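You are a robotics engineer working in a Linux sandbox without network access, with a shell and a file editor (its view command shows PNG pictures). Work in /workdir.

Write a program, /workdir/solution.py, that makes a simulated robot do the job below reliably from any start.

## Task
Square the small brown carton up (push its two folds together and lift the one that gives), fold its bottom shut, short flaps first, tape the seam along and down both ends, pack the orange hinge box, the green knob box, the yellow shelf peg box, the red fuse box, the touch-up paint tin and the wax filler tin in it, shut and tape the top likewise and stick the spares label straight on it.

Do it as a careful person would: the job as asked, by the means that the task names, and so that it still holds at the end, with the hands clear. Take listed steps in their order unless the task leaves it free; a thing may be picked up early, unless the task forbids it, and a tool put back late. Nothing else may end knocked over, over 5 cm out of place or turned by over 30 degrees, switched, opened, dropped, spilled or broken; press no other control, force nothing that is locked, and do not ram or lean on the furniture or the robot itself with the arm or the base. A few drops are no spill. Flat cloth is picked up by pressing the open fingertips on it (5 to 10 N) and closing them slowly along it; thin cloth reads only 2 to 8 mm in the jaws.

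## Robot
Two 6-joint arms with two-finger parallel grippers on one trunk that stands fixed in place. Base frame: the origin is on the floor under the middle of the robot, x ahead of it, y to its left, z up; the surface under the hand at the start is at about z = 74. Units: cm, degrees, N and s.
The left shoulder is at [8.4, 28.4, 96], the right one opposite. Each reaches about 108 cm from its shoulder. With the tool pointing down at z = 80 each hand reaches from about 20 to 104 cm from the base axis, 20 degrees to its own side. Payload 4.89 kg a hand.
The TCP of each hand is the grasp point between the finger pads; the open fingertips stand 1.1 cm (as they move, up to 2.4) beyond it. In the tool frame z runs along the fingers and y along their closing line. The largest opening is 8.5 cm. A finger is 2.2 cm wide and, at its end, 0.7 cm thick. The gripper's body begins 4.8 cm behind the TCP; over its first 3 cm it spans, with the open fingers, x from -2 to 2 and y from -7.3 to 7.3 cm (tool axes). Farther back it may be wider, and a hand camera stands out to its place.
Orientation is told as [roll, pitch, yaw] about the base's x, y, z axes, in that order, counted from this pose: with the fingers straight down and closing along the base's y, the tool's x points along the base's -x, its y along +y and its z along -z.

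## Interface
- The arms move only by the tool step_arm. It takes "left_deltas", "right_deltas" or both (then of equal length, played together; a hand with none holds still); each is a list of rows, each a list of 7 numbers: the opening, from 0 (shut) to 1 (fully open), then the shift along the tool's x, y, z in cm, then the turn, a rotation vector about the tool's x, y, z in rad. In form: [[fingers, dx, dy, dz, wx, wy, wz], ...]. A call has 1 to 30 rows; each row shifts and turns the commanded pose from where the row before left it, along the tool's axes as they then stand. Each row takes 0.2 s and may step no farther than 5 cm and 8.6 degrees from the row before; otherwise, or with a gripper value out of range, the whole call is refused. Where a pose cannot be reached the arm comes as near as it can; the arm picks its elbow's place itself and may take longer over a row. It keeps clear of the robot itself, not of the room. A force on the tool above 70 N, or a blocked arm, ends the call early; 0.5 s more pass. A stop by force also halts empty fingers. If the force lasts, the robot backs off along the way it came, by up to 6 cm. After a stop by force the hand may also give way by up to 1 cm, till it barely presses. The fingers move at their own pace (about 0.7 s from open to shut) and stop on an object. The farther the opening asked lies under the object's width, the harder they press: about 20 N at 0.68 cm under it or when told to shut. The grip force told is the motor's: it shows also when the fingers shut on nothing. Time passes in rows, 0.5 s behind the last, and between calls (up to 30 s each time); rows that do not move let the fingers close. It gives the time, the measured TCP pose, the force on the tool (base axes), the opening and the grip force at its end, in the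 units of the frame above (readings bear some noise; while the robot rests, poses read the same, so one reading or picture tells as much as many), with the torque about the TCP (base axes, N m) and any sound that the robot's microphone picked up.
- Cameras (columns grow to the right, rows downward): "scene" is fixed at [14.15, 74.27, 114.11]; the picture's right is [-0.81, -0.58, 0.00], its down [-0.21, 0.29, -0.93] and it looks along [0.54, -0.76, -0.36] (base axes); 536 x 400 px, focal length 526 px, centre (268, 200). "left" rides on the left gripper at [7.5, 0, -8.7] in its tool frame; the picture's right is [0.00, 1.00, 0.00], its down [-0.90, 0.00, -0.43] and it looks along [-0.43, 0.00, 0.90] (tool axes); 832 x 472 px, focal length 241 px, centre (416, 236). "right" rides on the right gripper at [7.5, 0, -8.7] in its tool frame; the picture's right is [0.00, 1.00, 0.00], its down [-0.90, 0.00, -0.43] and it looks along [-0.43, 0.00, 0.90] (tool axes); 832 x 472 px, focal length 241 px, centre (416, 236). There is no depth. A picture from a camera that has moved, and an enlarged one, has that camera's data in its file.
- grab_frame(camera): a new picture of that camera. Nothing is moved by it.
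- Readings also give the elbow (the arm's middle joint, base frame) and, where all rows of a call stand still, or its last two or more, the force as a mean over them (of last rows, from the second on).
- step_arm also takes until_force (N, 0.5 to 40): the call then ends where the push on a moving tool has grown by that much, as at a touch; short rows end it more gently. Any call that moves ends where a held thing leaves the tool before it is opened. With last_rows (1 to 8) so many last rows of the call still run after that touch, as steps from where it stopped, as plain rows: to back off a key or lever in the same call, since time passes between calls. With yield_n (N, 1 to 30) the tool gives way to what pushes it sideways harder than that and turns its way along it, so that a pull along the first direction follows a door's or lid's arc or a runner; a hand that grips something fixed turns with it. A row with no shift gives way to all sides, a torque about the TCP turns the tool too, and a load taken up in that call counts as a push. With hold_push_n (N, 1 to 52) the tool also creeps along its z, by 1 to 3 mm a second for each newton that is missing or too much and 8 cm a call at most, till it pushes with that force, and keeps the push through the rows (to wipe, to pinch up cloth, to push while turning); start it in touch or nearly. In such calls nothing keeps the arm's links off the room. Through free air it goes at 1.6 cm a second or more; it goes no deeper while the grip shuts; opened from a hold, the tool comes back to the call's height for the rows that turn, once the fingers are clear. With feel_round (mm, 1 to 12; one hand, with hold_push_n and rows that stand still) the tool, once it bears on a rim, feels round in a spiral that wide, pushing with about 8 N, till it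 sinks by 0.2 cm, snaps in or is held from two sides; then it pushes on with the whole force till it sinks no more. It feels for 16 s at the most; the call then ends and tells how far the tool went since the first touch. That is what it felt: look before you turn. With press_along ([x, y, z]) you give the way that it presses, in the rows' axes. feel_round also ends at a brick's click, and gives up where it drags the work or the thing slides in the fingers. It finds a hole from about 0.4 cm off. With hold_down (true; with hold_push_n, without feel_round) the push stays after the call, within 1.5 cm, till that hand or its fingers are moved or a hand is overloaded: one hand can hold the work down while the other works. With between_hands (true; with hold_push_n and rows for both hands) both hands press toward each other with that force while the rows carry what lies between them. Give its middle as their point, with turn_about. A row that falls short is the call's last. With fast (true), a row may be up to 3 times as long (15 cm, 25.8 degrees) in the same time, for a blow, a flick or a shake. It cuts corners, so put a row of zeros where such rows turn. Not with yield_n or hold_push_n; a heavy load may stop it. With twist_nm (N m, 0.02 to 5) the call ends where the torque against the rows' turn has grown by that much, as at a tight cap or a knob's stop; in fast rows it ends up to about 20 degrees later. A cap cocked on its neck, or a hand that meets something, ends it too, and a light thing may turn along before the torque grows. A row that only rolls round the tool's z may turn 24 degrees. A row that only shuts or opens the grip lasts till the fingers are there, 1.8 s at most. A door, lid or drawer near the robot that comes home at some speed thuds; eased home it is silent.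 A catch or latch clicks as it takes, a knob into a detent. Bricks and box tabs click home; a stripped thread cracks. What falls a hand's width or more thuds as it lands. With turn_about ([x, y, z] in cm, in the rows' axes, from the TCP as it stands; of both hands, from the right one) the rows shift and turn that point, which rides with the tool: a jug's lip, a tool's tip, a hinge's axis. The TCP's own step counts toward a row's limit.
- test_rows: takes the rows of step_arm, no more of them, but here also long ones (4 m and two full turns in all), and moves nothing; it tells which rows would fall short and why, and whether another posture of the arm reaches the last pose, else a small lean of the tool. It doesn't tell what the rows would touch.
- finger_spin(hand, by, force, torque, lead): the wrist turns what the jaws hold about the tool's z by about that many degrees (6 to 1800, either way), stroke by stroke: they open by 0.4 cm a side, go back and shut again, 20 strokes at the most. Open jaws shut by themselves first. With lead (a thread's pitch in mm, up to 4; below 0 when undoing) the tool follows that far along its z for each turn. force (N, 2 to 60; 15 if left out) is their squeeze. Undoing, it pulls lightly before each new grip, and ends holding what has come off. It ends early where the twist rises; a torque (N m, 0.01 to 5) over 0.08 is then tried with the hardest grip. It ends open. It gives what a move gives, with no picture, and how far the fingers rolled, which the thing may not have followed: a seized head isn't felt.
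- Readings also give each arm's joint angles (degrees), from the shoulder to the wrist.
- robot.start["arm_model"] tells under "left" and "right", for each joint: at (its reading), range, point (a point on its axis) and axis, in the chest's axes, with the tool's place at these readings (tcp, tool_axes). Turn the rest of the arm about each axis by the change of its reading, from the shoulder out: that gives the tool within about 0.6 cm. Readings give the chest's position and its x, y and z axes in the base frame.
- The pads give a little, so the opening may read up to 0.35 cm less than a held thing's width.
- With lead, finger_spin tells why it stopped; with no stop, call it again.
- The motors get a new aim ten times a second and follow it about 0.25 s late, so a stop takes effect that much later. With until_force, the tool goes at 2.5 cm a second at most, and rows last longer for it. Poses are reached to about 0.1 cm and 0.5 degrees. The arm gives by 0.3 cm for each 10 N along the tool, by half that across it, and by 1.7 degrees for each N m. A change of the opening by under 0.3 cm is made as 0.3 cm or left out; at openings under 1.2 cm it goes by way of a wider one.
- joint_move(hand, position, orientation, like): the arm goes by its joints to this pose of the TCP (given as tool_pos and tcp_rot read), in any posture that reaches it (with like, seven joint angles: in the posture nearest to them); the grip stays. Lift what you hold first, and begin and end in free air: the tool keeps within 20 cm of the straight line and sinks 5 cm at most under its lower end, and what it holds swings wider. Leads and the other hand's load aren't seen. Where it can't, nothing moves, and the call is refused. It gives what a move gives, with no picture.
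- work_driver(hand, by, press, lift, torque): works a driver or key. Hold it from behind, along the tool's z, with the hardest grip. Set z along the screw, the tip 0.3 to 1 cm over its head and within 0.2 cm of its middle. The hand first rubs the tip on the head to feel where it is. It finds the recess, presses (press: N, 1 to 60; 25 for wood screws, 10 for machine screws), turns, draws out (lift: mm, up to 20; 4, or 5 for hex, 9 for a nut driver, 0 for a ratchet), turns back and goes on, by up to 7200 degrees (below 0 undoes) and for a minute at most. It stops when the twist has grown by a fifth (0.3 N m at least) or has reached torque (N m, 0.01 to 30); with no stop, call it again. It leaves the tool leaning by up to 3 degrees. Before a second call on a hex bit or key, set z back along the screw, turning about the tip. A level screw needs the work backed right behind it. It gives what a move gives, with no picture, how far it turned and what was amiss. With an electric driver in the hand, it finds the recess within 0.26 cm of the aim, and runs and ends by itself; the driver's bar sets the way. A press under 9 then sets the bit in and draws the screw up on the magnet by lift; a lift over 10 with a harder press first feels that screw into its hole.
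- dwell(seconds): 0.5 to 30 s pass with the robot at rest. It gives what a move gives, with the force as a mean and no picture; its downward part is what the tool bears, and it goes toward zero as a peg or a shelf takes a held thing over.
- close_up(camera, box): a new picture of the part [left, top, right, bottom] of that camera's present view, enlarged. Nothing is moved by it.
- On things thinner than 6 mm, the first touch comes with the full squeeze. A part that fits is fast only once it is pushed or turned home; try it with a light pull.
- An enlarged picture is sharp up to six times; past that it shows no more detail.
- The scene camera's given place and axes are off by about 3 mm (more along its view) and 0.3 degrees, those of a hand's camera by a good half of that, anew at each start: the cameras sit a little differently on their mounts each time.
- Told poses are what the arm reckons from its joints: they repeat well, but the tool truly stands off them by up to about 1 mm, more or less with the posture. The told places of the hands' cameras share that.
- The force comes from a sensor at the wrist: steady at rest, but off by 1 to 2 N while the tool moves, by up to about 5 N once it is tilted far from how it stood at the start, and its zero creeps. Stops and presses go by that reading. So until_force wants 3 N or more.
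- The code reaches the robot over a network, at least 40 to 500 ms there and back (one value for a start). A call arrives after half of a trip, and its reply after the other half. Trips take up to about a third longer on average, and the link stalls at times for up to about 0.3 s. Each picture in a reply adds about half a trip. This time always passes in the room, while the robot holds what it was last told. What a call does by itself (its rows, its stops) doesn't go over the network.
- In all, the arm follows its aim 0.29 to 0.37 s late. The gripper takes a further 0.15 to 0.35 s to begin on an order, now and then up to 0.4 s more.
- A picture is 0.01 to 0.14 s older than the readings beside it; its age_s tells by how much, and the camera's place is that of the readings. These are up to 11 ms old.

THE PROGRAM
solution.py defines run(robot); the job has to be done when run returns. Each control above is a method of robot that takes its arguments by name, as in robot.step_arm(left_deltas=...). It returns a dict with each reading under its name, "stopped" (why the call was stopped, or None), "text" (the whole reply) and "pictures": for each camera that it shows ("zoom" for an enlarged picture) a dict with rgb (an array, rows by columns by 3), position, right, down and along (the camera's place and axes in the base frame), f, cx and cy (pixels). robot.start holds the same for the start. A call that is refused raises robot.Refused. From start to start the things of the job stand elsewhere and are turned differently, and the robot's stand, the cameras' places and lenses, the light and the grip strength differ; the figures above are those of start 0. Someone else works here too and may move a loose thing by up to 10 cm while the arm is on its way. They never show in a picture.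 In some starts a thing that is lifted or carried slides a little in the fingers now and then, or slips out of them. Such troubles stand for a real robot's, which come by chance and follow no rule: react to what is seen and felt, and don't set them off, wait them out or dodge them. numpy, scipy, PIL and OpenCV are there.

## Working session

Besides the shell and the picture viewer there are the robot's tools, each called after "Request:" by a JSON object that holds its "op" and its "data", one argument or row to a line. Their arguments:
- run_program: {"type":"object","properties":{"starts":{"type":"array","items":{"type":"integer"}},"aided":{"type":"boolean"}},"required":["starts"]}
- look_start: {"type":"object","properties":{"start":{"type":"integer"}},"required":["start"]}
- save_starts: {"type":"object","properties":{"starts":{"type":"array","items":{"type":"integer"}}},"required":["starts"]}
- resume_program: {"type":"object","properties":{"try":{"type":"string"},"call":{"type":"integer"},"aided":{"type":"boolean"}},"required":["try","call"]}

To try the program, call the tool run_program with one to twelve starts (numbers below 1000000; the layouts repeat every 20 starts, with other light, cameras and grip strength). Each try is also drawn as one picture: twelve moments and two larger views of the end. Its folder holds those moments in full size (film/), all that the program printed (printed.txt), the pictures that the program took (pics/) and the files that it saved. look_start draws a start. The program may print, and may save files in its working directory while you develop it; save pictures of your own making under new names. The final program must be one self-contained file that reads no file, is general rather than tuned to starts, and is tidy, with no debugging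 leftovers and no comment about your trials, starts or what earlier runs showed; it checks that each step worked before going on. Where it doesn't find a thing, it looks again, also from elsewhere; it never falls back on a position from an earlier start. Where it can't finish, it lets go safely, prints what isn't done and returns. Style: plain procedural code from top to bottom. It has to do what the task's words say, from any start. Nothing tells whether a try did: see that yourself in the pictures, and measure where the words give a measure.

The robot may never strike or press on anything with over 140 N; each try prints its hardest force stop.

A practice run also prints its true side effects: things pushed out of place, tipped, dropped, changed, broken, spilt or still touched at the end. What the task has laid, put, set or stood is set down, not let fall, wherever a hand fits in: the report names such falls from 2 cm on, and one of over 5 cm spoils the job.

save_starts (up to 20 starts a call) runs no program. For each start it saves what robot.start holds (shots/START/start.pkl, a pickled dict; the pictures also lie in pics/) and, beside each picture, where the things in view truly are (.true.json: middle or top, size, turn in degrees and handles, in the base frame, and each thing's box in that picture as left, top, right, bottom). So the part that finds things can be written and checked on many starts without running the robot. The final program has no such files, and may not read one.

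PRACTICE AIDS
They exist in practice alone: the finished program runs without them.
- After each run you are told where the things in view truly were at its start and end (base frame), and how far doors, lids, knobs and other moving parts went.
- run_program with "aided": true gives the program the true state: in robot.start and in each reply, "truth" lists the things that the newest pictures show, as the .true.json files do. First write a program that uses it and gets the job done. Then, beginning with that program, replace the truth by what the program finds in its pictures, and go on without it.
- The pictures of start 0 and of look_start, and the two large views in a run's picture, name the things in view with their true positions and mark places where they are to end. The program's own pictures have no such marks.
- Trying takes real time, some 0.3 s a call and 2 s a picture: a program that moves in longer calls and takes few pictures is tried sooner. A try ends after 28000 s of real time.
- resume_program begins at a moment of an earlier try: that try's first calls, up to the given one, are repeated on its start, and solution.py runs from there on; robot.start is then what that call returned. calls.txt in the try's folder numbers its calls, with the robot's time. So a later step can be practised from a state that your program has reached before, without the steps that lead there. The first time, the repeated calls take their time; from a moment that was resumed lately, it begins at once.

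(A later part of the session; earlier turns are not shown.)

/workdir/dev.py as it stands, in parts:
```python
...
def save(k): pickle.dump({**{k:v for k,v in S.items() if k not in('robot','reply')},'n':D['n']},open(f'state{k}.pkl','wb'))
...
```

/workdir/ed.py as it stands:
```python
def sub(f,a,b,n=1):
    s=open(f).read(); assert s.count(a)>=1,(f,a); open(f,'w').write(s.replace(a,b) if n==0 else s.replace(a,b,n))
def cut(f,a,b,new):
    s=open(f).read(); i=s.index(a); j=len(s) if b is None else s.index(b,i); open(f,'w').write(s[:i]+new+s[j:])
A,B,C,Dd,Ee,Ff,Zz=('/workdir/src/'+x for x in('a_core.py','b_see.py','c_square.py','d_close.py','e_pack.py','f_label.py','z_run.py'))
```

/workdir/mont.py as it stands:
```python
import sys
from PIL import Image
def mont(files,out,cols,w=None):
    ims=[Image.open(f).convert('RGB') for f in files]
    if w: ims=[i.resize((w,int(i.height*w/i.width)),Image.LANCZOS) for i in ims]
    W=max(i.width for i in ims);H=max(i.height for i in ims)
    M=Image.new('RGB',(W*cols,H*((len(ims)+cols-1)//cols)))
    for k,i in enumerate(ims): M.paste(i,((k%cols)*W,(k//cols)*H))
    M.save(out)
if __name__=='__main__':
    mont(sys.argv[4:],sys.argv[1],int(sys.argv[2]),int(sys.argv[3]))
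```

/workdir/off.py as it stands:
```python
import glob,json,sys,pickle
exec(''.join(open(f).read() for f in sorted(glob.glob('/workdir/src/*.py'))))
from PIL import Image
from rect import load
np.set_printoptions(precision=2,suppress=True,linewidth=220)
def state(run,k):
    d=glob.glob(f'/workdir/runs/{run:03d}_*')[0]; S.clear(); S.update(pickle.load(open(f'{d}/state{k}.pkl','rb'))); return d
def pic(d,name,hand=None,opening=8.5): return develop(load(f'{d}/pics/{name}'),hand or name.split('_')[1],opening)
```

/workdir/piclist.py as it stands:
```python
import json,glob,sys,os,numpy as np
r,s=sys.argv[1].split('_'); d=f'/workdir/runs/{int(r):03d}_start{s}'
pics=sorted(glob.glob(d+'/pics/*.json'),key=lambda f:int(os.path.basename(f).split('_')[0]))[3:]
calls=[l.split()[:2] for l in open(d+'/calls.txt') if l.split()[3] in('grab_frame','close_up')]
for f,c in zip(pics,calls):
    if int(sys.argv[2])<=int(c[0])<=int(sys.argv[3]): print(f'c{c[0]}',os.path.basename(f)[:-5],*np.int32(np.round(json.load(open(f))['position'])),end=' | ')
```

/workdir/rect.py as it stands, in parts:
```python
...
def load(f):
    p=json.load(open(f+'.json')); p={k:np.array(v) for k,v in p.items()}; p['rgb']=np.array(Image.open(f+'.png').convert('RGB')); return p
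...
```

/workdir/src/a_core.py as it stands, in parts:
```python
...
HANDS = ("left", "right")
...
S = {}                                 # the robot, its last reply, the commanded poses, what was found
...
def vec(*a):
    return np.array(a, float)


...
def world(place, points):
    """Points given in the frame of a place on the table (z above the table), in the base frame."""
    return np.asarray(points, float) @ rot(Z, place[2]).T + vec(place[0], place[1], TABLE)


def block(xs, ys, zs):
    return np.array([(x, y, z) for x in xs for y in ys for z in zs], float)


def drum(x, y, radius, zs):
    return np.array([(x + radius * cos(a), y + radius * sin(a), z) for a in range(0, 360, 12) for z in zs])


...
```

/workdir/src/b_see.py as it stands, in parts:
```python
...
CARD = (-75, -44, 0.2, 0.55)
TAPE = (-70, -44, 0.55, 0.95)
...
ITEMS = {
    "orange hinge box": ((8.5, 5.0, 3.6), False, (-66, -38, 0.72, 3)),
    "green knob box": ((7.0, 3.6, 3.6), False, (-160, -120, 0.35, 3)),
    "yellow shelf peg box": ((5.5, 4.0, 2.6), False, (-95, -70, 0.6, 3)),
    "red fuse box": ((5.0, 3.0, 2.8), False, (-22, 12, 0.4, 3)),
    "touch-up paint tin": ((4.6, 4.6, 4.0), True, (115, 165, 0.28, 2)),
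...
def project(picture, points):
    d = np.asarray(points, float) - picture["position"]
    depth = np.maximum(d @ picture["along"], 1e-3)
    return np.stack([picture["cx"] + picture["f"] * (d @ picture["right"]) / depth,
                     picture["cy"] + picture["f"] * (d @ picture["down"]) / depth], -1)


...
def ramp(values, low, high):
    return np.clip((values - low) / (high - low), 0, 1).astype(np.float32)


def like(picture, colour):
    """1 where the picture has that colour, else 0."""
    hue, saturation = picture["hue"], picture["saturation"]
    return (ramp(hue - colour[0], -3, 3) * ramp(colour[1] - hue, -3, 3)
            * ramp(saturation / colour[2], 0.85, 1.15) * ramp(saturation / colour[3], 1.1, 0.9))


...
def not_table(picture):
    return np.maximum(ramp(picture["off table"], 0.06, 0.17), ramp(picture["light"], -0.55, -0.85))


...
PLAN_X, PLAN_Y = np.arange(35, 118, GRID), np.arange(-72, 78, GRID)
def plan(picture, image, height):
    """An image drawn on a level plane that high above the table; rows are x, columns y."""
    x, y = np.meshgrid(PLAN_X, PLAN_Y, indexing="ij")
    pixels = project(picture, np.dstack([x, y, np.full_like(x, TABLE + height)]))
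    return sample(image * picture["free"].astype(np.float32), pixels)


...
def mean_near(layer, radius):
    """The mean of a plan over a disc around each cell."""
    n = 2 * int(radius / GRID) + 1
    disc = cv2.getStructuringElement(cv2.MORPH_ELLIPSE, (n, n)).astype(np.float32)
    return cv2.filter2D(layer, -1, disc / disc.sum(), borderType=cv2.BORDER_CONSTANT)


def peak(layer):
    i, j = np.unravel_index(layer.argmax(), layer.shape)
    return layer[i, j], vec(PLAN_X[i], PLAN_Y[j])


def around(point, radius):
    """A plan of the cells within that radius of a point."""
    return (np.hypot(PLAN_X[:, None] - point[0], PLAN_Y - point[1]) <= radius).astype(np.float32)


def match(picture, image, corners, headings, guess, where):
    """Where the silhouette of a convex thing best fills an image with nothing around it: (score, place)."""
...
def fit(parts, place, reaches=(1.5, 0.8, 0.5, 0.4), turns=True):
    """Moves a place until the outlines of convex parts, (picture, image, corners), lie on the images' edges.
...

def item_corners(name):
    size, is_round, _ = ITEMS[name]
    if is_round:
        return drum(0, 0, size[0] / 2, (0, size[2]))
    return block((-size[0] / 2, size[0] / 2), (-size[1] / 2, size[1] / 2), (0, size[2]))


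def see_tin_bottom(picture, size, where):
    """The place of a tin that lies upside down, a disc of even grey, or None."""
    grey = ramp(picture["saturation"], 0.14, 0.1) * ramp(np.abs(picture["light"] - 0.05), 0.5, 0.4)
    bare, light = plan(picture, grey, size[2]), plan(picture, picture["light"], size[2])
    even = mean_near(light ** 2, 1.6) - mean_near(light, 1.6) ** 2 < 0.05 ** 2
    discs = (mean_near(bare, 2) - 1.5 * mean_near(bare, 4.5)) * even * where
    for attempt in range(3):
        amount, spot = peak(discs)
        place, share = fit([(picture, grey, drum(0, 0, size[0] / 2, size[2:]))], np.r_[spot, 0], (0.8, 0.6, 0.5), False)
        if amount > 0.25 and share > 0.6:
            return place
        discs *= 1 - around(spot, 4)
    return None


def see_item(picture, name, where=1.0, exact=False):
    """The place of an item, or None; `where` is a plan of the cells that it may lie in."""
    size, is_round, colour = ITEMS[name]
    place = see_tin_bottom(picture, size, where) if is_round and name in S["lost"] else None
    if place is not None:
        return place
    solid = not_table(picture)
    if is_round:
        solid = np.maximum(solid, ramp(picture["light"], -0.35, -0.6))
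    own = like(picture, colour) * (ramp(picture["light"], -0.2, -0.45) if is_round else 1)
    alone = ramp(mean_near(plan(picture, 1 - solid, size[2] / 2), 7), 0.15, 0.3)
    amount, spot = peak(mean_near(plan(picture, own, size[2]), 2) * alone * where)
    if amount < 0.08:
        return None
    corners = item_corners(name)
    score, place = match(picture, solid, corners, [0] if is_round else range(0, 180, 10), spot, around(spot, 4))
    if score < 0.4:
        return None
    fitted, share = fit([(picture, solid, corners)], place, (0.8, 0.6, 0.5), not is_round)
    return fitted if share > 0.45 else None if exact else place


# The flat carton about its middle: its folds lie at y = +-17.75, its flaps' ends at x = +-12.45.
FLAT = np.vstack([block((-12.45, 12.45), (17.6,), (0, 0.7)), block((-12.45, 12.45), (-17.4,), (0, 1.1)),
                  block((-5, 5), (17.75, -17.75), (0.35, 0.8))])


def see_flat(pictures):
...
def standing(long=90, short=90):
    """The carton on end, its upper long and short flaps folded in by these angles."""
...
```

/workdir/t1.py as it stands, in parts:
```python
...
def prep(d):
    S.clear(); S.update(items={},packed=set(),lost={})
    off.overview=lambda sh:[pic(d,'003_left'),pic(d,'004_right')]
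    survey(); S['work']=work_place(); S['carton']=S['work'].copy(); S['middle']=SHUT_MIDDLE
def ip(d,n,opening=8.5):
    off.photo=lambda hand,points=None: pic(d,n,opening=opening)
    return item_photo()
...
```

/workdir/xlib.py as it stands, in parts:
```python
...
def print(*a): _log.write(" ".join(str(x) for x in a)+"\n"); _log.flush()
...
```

```bash
cd /workdir && python3 piclist.py 72_38 280 345; d=runs/072_start38/pics; python3 mont.py v/m.png 2 832 $d/316_right.png $(ls $d/*_right.png | awk -F/ '{n=$NF+0; if(n>320 && n<340) print}' | head -2) $d/313_left.png
```

```text
c284 330_right 71 -25 125 | c286 332_right 71 -30 130 | c299 346_left 71 31 117 | c300 347_right 71 -17 117 | c302 349_right 71 -25 125 | c304 351_left 61 32 130 | c307 354_left 69 49 91 | c319 367_left 71 31 117 | c320 368_right 71 -17 117 | c322 370_right 71 -25 125 | c324 372_right 71 -30 130 | c330 378_left 71 31 117 | c331 379_right 71 -17 117 | c333 381_right 71 -24 125 | c335 383_right 71 -29 130 | c341 390_left 71 31 117 | c342 391_right 71 -17 117 | c344 393_right 71 -25 125 | 
```

View /workdir/v/m.png

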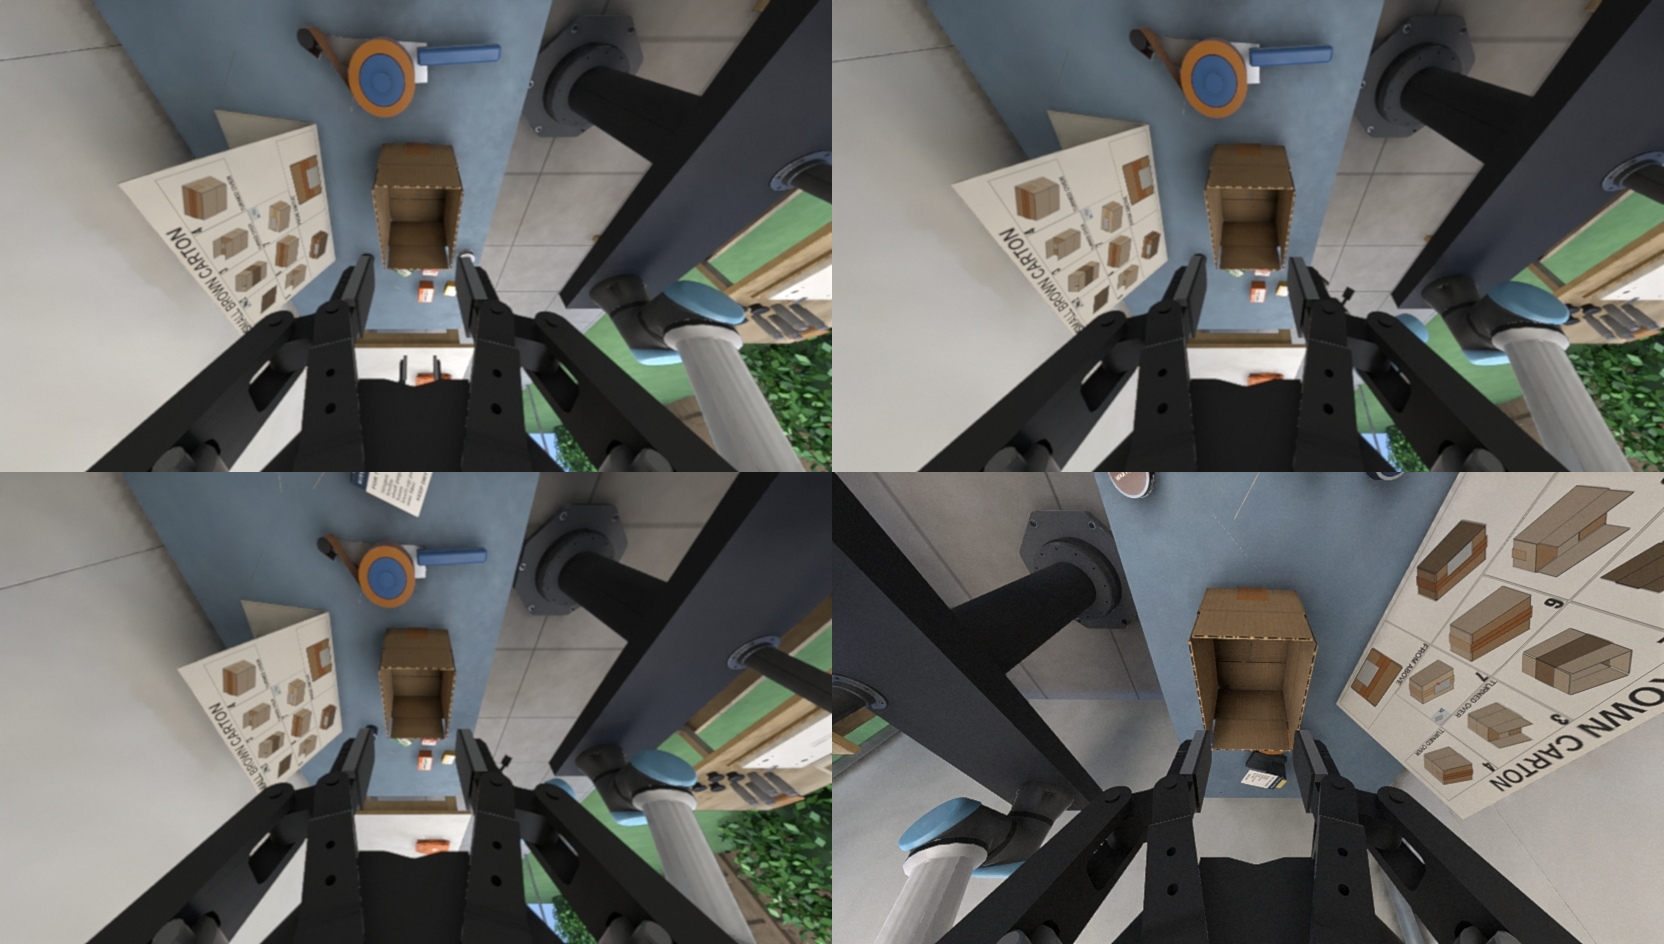

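```bash
cd /workdir && cat > t2.py <<'E'
from t1 import *
import json,os
d='runs/072_start38'; prep(d); ims=[]
c=vec(70.8,7.2,0)
for n in ('316_right','330_right','332_right','314_right','313_left'):
    p=pic(d,n,opening=4.6); card=like(p,CARD[:3]+TAPE[3:])
    print(n,fit([(p,card,standing(0,0))],c,(2.0,1.0,.5,.4)))
    hull=np.zeros(card.shape,np.uint8); cv2.fillConvexPoly(hull,cv2.convexHull(np.int32(project(p,world(c,standing(0,0)*.95)))),1); m=hull>0
    print('   hue',np.percentile(p['hue'][m],(5,25,50,75,95)),'sat',np.percentile(p['saturation'][m],(5,25,50,75,95)),S['table colour',n.split('_')[1]])
    im=np.hstack([p['rgb'][110:290,340:500],np.uint8(np.dstack([card*255]*3))[110:290,340:500]]); Image.fromarray(im).resize((800,450)).save(f'v/_{len(ims)}.png'); ims.append(f'v/_{len(ims)}.png')
from mont import mont; mont(ims[1:],'v/m.png',2)
E
python3 t2.py
```

```text
Traceback (most recent call last):
  File "/workdir/t2.py", line 3, in <module>
    d='runs/072_start38'; prep(d); ims=[]
                          ~~~~^^^
  File "/workdir/t1.py", line 6, in prep
    survey(); S['work']=work_place(); S['carton']=S['work'].copy(); S['middle']=SHUT_MIDDLE
    ~~~~~~^^
  File "<string>", line 623, in survey
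  File "/workdir/t1.py", line 5, in <lambda>
    off.overview=lambda sh:[pic(d,'003_left'),pic(d,'004_right')]
                                              ~~~^^^^^^^^^^^^^^^
  File "/workdir/off.py", line 8, in pic
    def pic(d,name,hand=None,opening=8.5): return develop(load(f'{d}/pics/{name}'),hand or name.split('_')[1],opening)
                                                          ~~~~^^^^^^^^^^^^^^^^^^^^
  File "/workdir/rect.py", line 4, in load
    p=json.load(open(f+'.json')); p={k:np.array(v) for k,v in p.items()}; p['rgb']=np.array(Image.open(f+'.png').convert('RGB')); return p
                ~~~~^^^^^^^^^^^
FileNotFoundError: [Errno 2] No such file or directory: 'runs/072_start38/pics/004_right.json'
```

View /workdir/v/m.png

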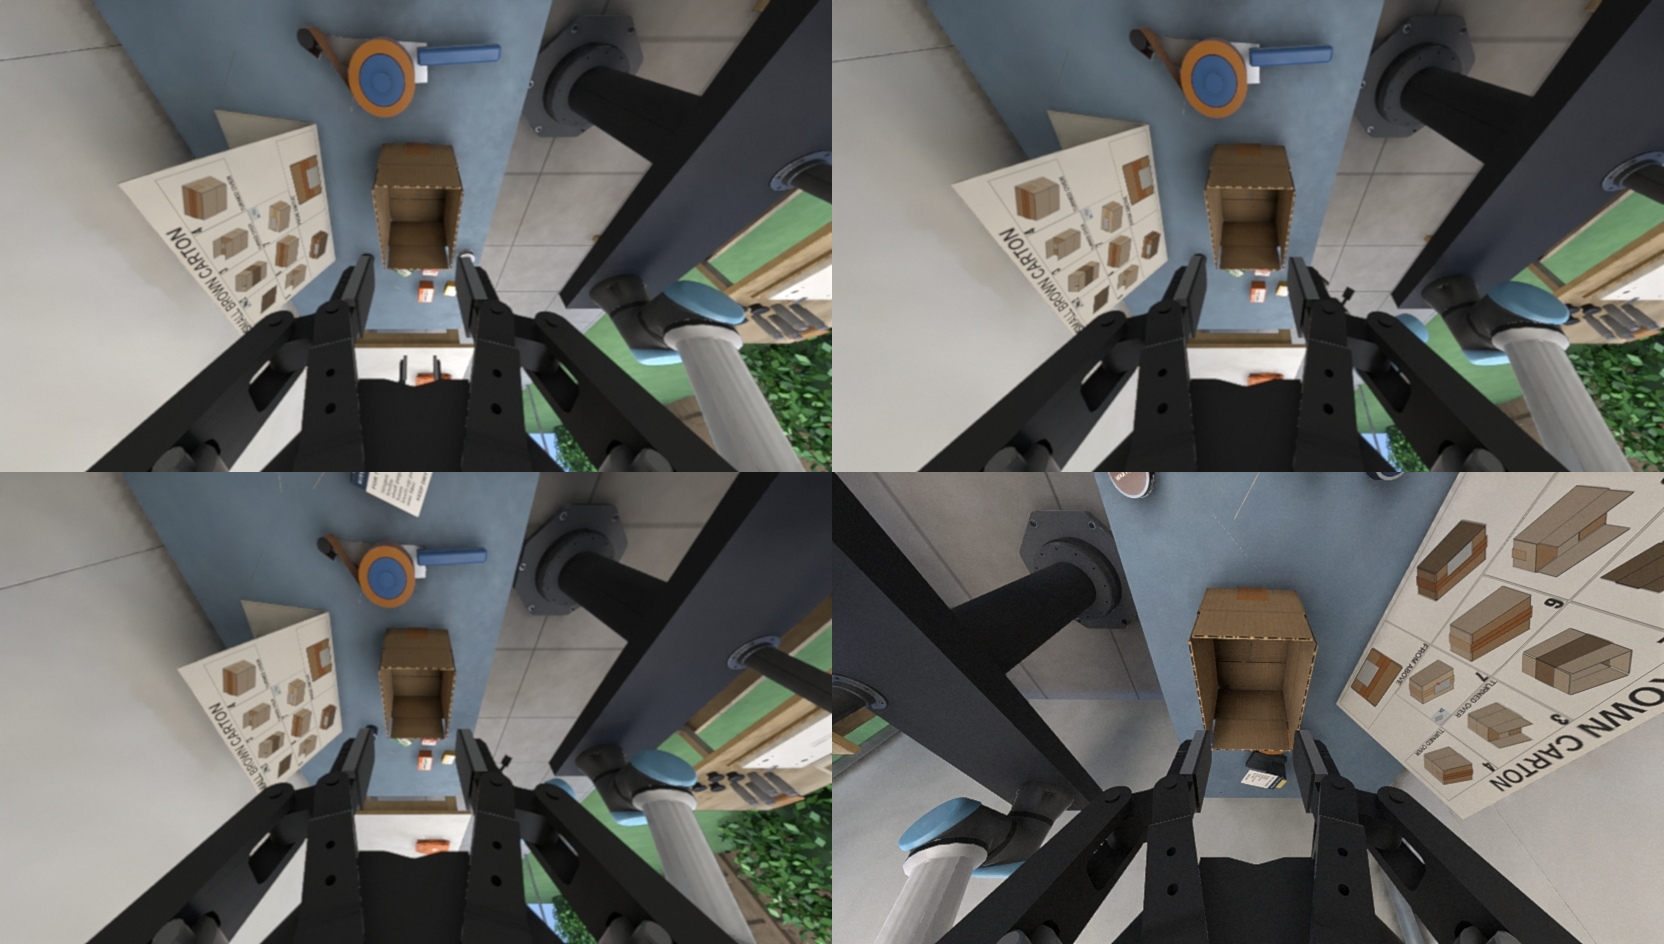

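```bash
cd /workdir && python3 - <<'E'
s=open('t1.py').read()
s=s.replace("off.overview=lambda sh:[pic(d,'003_left'),pic(d,'004_right')]","off.overview=lambda sh:[pic(d,sorted(glob.glob(f'{d}/pics/00[3-9]_{h}.json'))[0].split('/')[-1][:-5]) for h in HANDS]")
open('t1.py','w').write(s)
E
python3 t2.py
```

```text
316_right (array([70.82,  7.15, -0.2 ]), np.float32(0.39697656))
   hue [-60.66 -59.35 -58.22 -56.9  -53.18] sat [0.24 0.36 0.37 0.44 0.54] [-0.12  0.09  4.75]
330_right (array([70.81,  7.22, -1.07]), np.float32(0.43166837))
   hue [-60.56 -59.28 -58.09 -56.85 -53.21] sat [0.25 0.36 0.38 0.45 0.55] [-0.12  0.09  4.75]
332_right (array([70.81,  7.21, -1.24]), np.float32(0.39239475))
   hue [-60.42 -59.16 -58.13 -56.99 -53.54] sat [0.22 0.36 0.38 0.45 0.55] [-0.12  0.09  4.75]
314_right (array([70.92,  7.47, -2.11]), np.float32(0.5052463))
   hue [-60.55 -59.25 -58.11 -56.9  -53.51] sat [0.27 0.36 0.38 0.45 0.54] [-0.12  0.09  4.75]
313_left (array([70.59,  6.99, -1.37]), np.float32(0.65413535))
   hue [-60.5  -58.31 -57.03 -55.73 -53.35] sat [0.31 0.35 0.37 0.41 0.54] [-0.11  0.09  4.72]
```

```bash
cd /workdir && ls runs/069_start109/pics | grep zoom | head -3; f=$(ls runs/069_start109/pics/*zoom.png | head -1); cat ${f%.png}.json | tr -d ' \n' | cut -c1-400; python3 mont.py v/m.png 2 832 $f $(ls runs/069_start109/pics/*_left.png | tail -1)
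```

```text
103_zoom.json
103_zoom.png
134_zoom.json
{"position":[69.87,26.78,119.95],"right":[1.0,-0.0034,0.0002],"down":[-0.0027,-0.7249,0.6889],"along":[-0.0022,-0.6889,-0.7249],"f":1825.3,"cx":423.6,"cy":-365.3,"age_s":0.022}
```

View /workdir/v/m.png

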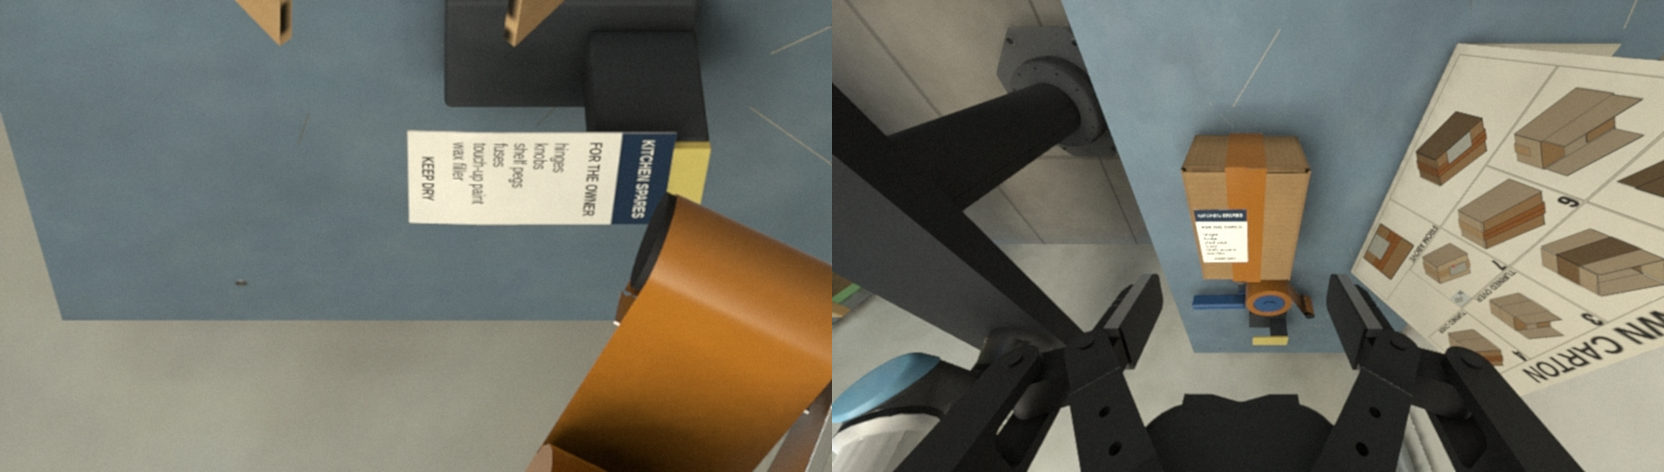

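```bash
cd /workdir && cat > t2.py <<'E'
from t1 import *
import json,os
res=[]
for d in sorted(glob.glob('runs/06[049]_start*')+glob.glob('runs/072_start*')):
    prep(d); out=[]
    for f in sorted(glob.glob(d+'/pics/*_right.json'))[3:]:
        j=json.load(open(f))
        if abs(j['position'][2]-125)<1 and abs(j['right'][0])>.95 and len(out)<2 and int(os.path.basename(f).split('_')[0])>250:
            p=pic(d,os.path.basename(f)[:-5],opening=4.6); card=like(p,CARD[:3]+TAPE[3:])
            out.append(round(float(fit([(p,card,standing(0,0))],np.r_[j['position'][0],j['position'][1]+32,0],(2.0,1.0,.5,.4))[1]),2))
    res.append((out,d.split('start')[1]))
print(sorted(res))
E
python3 t2.py
```

```text
[([0.41, 0.43], '38'), ([0.53, 0.6], '93'), ([0.64, 0.49], '94'), ([0.66, 0.68], '104'), ([0.68, 0.71], '110'), ([0.69, 0.8], '87'), ([0.72, 0.6], '84'), ([0.72, 0.76], '107'), ([0.72, 0.77], '20'), ([0.73, 0.78], '114'), ([0.76, 0.71], '89'), ([0.79, 0.82], '35'), ([0.79, 0.86], '26'), ([0.8, 0.82], '92'), ([0.8, 0.87], '112'), ([0.81, 0.81], '101'), ([0.84, 0.85], '113'), ([0.84, 0.87], '91'), ([0.84, 0.89], '103'), ([0.85, 0.59], '82'), ([0.85, 0.83], '86'), ([0.85, 0.87], '29'), ([0.85, 0.89], '105'), ([0.85, 0.91], '33'), ([0.86, 0.82], '90'), ([0.86, 0.89], '24'), ([0.86, 0.89], '96'), ([0.86, 0.9], '109'), ([0.87, 0.89], '31'), ([0.87, 0.91], '88'), ([0.87, 0.91], '95'), ([0.87, 0.93], '102'), ([0.88, 0.87], '98'), ([0.88, 0.88], '21'), ([0.88, 0.89], '100'), ([0.88, 0.91], '85'), ([0.89, 0.85], '81'), ([0.89, 0.86], '79'), ([0.9, 0.86], '108'), ([0.9, 0.89], '111'), ([0.9, 0.91], '97'), ([0.91, 0.89], '83'), ([0.92, 0.91], '80'), ([0.92, 0.92], '37'), ([0.92, 0.93], '27'), ([0.93, 0.94], '106'), ([0.94, 0.91], '23'), ([0.95, 0.95], '99')]
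```

```bash
cd /workdir && for d in runs/072_start*; do echo "-- ${d#runs/072_} drags $(grep -c drag_item $d/log.txt) $(grep -o 'see_item ... t[0-9]*' $d/log.txt | awk '$3!="t0"{print $2,$3}' | uniq | sort -u | tr '\n' ',')"; grep "put_in ora\|put_in gre" $d/log.txt | tail -1 | cut -c14-200; grep "lower" $d/log.txt | awk '{printf "%s ",$3}'; echo; done
```

```text
-- start20 drags 1 gre t180,
 ora -3.5,0.2,2.5 y90 t0 | gre 3.2,0.0,2.4 y-89 t177 | yel 1.7,-6.8,2.0 y-92 t0 | red 3.3,0.1,5.6 y92 t3 | tou -3.5,0.2,6.3 y108 t0 | wax -0.7,7.1,1.9 y165 t0
0.03 0.03 0.03 -0.01 0.23 -0.02 0.00 
-- start21 drags 9 ora t90,wax t180,
 gre 3.4,-0.2,2.5 y91 t0 | yel 1.5,-7.7,2.0 y180 t0 | red 3.2,-0.2,5.7 y90 t0 | tou -5.1,-0.2,2.4 y-121 t0 | wax 0.1,7.6,1.9 y177 t180
0.07 0.14 0.05 0.05 0.00 -0.01 -0.80 
-- start23 drags 1 yel t90,
 ora -3.5,0.1,2.5 y-91 t0 | gre 3.7,-0.0,2.5 y89 t0 | yel 2.1,-5.1,3.5 y-89 t90 | red 3.7,-0.0,5.7 y90 t0 | tou -3.3,0.2,6.3 y-96 t0
0.05 0.02 0.04 0.01 0.03 0.00 0.03 
-- start24 drags 1 gre t180,
 ora -3.8,0.2,2.5 y-88 t0 | gre 2.7,0.1,2.4 y94 t177 | yel 1.5,-7.4,2.0 y-179 t0 | red 3.5,0.2,5.6 y2 t3 | tou -3.3,0.3,6.3 y19 t0 | wax -0.1,7.4,1.9 y6 t0
0.05 0.03 0.43 0.03 -0.01 0.01 -0.06 0.00 0.03 
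-- start26 drags 1 ora t180,wax t180,
 ora -3.8,-0.4,2.5 y92 t180 | gre 3.2,-0.1,2.4 y-87 t3 | yel 1.6,-6.9,2.0 y89 t0 | red 3.3,-0.3,5.6 y-87 t3 | tou -3.5,-0.1,6.3 y119 t0 | wax -0.2,7.7,1.9 y93 t180
0.02 0.01 -0.02 0.00 0.67 -0.02 -0.11 0.01 -0.02 
-- start27 drags 0 gre t180,ora t180,red t180,wax t180,
 ora -3.6,-0.1,2.5 y90 t180 | gre 3.1,-0.3,2.4 y-91 t177 | yel 1.4,-7.2,2.0 y-90 t0 | red 3.4,0.1,5.5 y89 t177 | tou -3.5,0.0,6.3 y-171 t0 | wax 0.0,7.7,1.9 y-44 t180
0.07 -0.01 0.05 -0.04 0.01 -0.07 0.02 
-- start29 drags 3 wax t180,
 ora -3.7,-0.1,2.5 y90 t0 | gre 3.4,-0.0,2.5 y-90 t0 | yel 1.6,-7.4,2.0 y-180 t0 | red 3.4,0.1,5.7 y-91 t0 | tou -3.4,-0.1,6.3 y62 t0 | wax -0.2,7.2,1.9 y9 t180
0.07 0.07 0.08 0.02 0.00 -0.02 0.05 
-- start31 drags 1 ora t180,wax t91,
 ora -3.6,-0.2,2.5 y90 t180 | gre 3.4,-0.1,2.4 y91 t3 | yel 1.4,-7.4,2.0 y0 t0 | red 3.2,-0.4,5.5 y-89 t3 | tou -3.4,-0.3,6.3 y-135 t0 | wax -0.3,6.7,3.2 y172 t91
0.02 0.06 0.06 0.01 -0.01 0.00 0.05 
-- start33 drags 0 red t90,
 ora -3.6,-0.1,2.5 y-90 t0 | gre 3.6,-0.2,2.5 y-89 t0 | yel 1.6,-7.5,2.0 y-90 t0 | red 3.7,-0.3,5.8 y-90 t90 | tou -3.5,-0.0,6.3 y-152 t0 | wax 0.2,7.4,1.9 y-72 t0
0.01 0.05 -0.02 0.03 0.02 0.34 -0.01 0.00 0.01 
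-- start35 drags 0 gre t90,red t90,
 ora -3.6,0.1,2.5 y90 t0 | gre 3.5,-0.2,2.5 y90 t90 | yel 1.9,-7.1,2.0 y90 t0 | red 3.6,-0.1,5.8 y-89 t90 | tou -3.3,-0.3,6.3 y-117 t0 | wax 0.3,7.3,1.9 y38 t0
1.03 0.02 0.01 0.01 -0.03 -0.01 -0.01 -0.01 -0.00 0.01 0.02 
-- start37 drags 0 
 ora -3.5,0.3,2.5 y90 t0 | gre 3.2,0.3,2.4 y-90 t3 | yel 1.7,-6.8,2.0 y87 t0 | red 3.5,0.7,5.5 y2 t3 | tou -3.4,0.2,6.3 y-98 t0 | wax 0.1,7.2,1.9 y-41 t0
0.08 0.08 0.11 0.34 0.02 -0.17 -0.03 0.04 
-- start38 drags 1 
0.01 0.11 0.04 0.37 0.69 0.23 -0.02 
```

```bash
cd /workdir && cp -r src src_072 && cat > p1.py <<'E'
from ed import *
cut(B,'def item_corners','def see_tin_bottom','''def item_corners(name, face=0):
    """An item that lies flat (face 0), or stands on its side (1) or on its end (2)."""
    size, is_round, _ = ITEMS[name]
    corners = drum(0, 0, size[0] / 2, (0, size[2])) if is_round else block(*[(0, length) for length in size])
    corners = corners[:, ((0, 1, 2), (0, 2, 1), (1, 2, 0))[int(face)]]
    return corners - corners.min(0) - np.ptp(corners, axis=0) * (0.5, 0.5, 0)


''')
cut(B,'def see_item(','# The flat carton about','''def see_item(picture, name, where=1.0, exact=False):
    """The place of an item and the face it stands on, or None; `where` is a plan of the cells that it may lie in."""
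    size, is_round, colour = ITEMS[name]
    place = see_tin_bottom(picture, size, where) if is_round and name in S["lost"] else None
    if place is not None:
        return np.r_[place, 0]
    solid = not_table(picture)
    if is_round:
        solid = np.maximum(solid, ramp(picture["light"], -0.35, -0.6))
    own = like(picture, colour) * (ramp(picture["light"], -0.2, -0.45) if is_round else 1)
    alone = ramp(mean_near(plan(picture, 1 - solid, size[2] / 2), 7), 0.15, 0.3)
    amount, spot = peak(mean_near(plan(picture, own, size[2]), 2) * alone * where)
    if amount < 0.08:
        return None
    faces = [0] + [face for face in (1, 2) if name in S["lost"] and size[2 - face] - size[3 - face] > 0.5]
    found = []
    for face in faces:
        corners, turns = item_corners(name, face), face > 0 or not is_round
        score, place = match(picture, solid, corners, range(0, 180, 10) if turns else [0], spot, around(spot, 4))
        fitted, share = fit([(picture, solid, corners)], place, (0.8, 0.6, 0.5), turns)
        S.setdefault("dbg", []).append((face, round(float(score), 2), round(float(share), 2)))
        if score > 0.4 and (share > 0.45 or not exact):
            found.append((score + share - 0.1 * (face > 0), np.r_[fitted if share > 0.45 else place, face]))
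    return max(found, key=lambda way: way[0])[1] if found else None


''')
E
python3 p1.py; cat > t2.py <<'E'
from t1 import *
import json,os,re
ab={n[:3]:n for n in ITEMS}
for d in sorted(glob.glob('runs/072_start*')):
    prep(d)
    pics=sorted(glob.glob(d+'/pics/*.json'),key=lambda f:int(os.path.basename(f).split('_')[0]))[3:]
    calls=[int(l.split()[0]) for l in open(d+'/calls.txt') if l.split()[3] in('grab_frame','close_up')]
    P=dict(zip(calls,pics)); cnt={}
    for l in open(d+'/log.txt'):
        m=re.match(r'\s*#(\d+) see_carton ([-\d.,]+) ',l)
        if m: S['carton']=vec(*eval(m[2]))
        m=re.search(r"the (.*) slipped",l)
        if m and m[1] in ITEMS: S['lost'][m[1]]=1
        m=re.match(r'\s*#(\d+) see_item (\w+) t(\d+) err (\S+)',l)
        if m and ab[m[2]] in S['lost']:
            cnt[m[2]]=cnt.get(m[2],0)+1
            if cnt[m[2]]>(8 if abs(int(m[3])-90)<10 else 3): continue
            f=P[int(m[1])]; z=json.load(open(f))['position'][2]
            p=ip(d,os.path.basename(f)[:-5],8.5 if z>104 else 5.5); S['dbg']=[]
            pl=see_item(p,ab[m[2]],(S["backdrop"] > 1.5) * (PLAN_Y > S["gun"][1]),True)
            t=abs(int(m[3])-90)<10; r=None if pl is None else int(pl[3])
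            near=len(S['dbg'])>1 and max(a+b for f_,a,b in S['dbg'][1:])>S['dbg'][0][1]+S['dbg'][0][2]-.05
            if t or r!=0 or near: print(d[-2:],m[1],m[2],'t'+m[3],'z%.0f'%z,'->',r,S['dbg'])
    print(d[-2:],sum(cnt.values()),'looks',flush=True)
E
python3 t2.py
```

```text
20 15 looks
21 327 yel t0 z130 -> 1 [(0, 0.77, 0.62), (1, 0.72, 0.87), (2, 0.82, 0.72)]
21 337 yel t0 z95 -> 0 [(0, 0.83, 0.63), (1, 0.76, 0.45), (2, 0.79, 0.7)]
21 392 ora t90 z126 -> 1 [(0, 0.7, 0.67), (1, 0.76, 0.99), (2, 0.75, 0.75)]
21 395 ora t90 z95 -> 1 [(0, 0.64, 0.7), (1, 0.79, 1.0), (2, 0.69, 0.65)]
21 405 ora t90 z95 -> 1 [(0, 0.63, 0.68), (1, 0.79, 1.0), (2, 0.7, 0.64)]
21 414 ora t90 z107 -> 1 [(0, 0.67, 0.74), (1, 0.8, 0.96), (2, 0.77, 0.78)]
21 422 ora t90 z130 -> 1 [(0, 0.79, 0.74), (1, 0.85, 1.0), (2, 0.8, 0.77)]
21 425 ora t90 z95 -> 1 [(0, 0.71, 0.72), (1, 0.84, 1.0), (2, 0.74, 0.82)]
21 435 ora t90 z95 -> 1 [(0, 0.73, 0.7), (1, 0.83, 1.0), (2, 0.72, 0.65)]
21 444 ora t90 z107 -> 1 [(0, 0.76, 0.74), (1, 0.88, 1.0), (2, 0.79, 0.78)]
21 51 looks
23 502 yel t90 z130 -> 2 [(0, 0.55, 0.67), (1, 0.64, 0.62), (2, 0.61, 0.8)]
23 504 yel t90 z107 -> None [(0, 0.68, 0.23), (1, 0.73, 0.29), (2, 0.73, 0.25)]
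23 512 yel t90 z130 -> 2 [(0, 0.73, 0.55), (1, 0.68, 0.44), (2, 0.78, 0.81)]
23 515 yel t90 z91 -> 2 [(0, 0.62, 0.53), (1, 0.64, 0.38), (2, 0.67, 0.75)]
23 519 yel t90 z91 -> 2 [(0, 0.68, 0.5), (1, 0.62, 0.42), (2, 0.74, 0.8)]
23 15 looks
24 284 wax t0 z91 -> 0 [(0, 0.83, 0.81), (1, 0.8, 0.83)]
24 18 looks
26 21 looks
27 13 looks
29 554 tou t0 z90 -> 0 [(0, 0.69, 0.52), (1, 0.72, 0.54)]
29 21 looks
31 348 wax t91 z130 -> 1 [(0, 0.75, 0.69), (1, 0.84, 0.92)]
31 351 wax t91 z91 -> 0 [(0, 0.8, 0.7), (1, 0.82, 0.7)]
31 18 looks
33 457 red t90 z130 -> 0 [(0, 0.88, 0.82), (2, 0.78, 0.7)]
33 460 red t90 z92 -> 0 [(0, 0.78, 0.78), (2, 0.76, 0.6)]
33 474 red t90 z95 -> 0 [(0, 0.92, 1.0), (2, 0.84, 0.73)]
33 15 looks
35 424 gre t90 z130 -> 0 [(0, 0.86, 0.94), (2, 0.65, 0.47)]
35 427 gre t90 z92 -> 2 [(0, 0.77, 0.64), (2, 0.82, 0.85)]
35 442 gre t90 z95 -> 0 [(0, 0.92, 1.0), (2, 0.75, 0.78)]
35 496 red t90 z130 -> 0 [(0, 0.81, 0.99), (2, 0.75, 0.67)]
35 499 red t90 z90 -> 0 [(0, 0.86, 0.94), (2, 0.68, 0.37)]
35 514 red t90 z95 -> 0 [(0, 0.93, 1.0), (2, 0.83, 0.8)]
35 16 looks
37 430 gre t0 z90 -> 2 [(0, 0.79, 0.67), (2, 0.79, 0.78)]
37 527 tou t0 z126 -> 0 [(0, 0.64, 0.75), (1, 0.64, 0.76)]
37 16 looks
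38 12 looks
```

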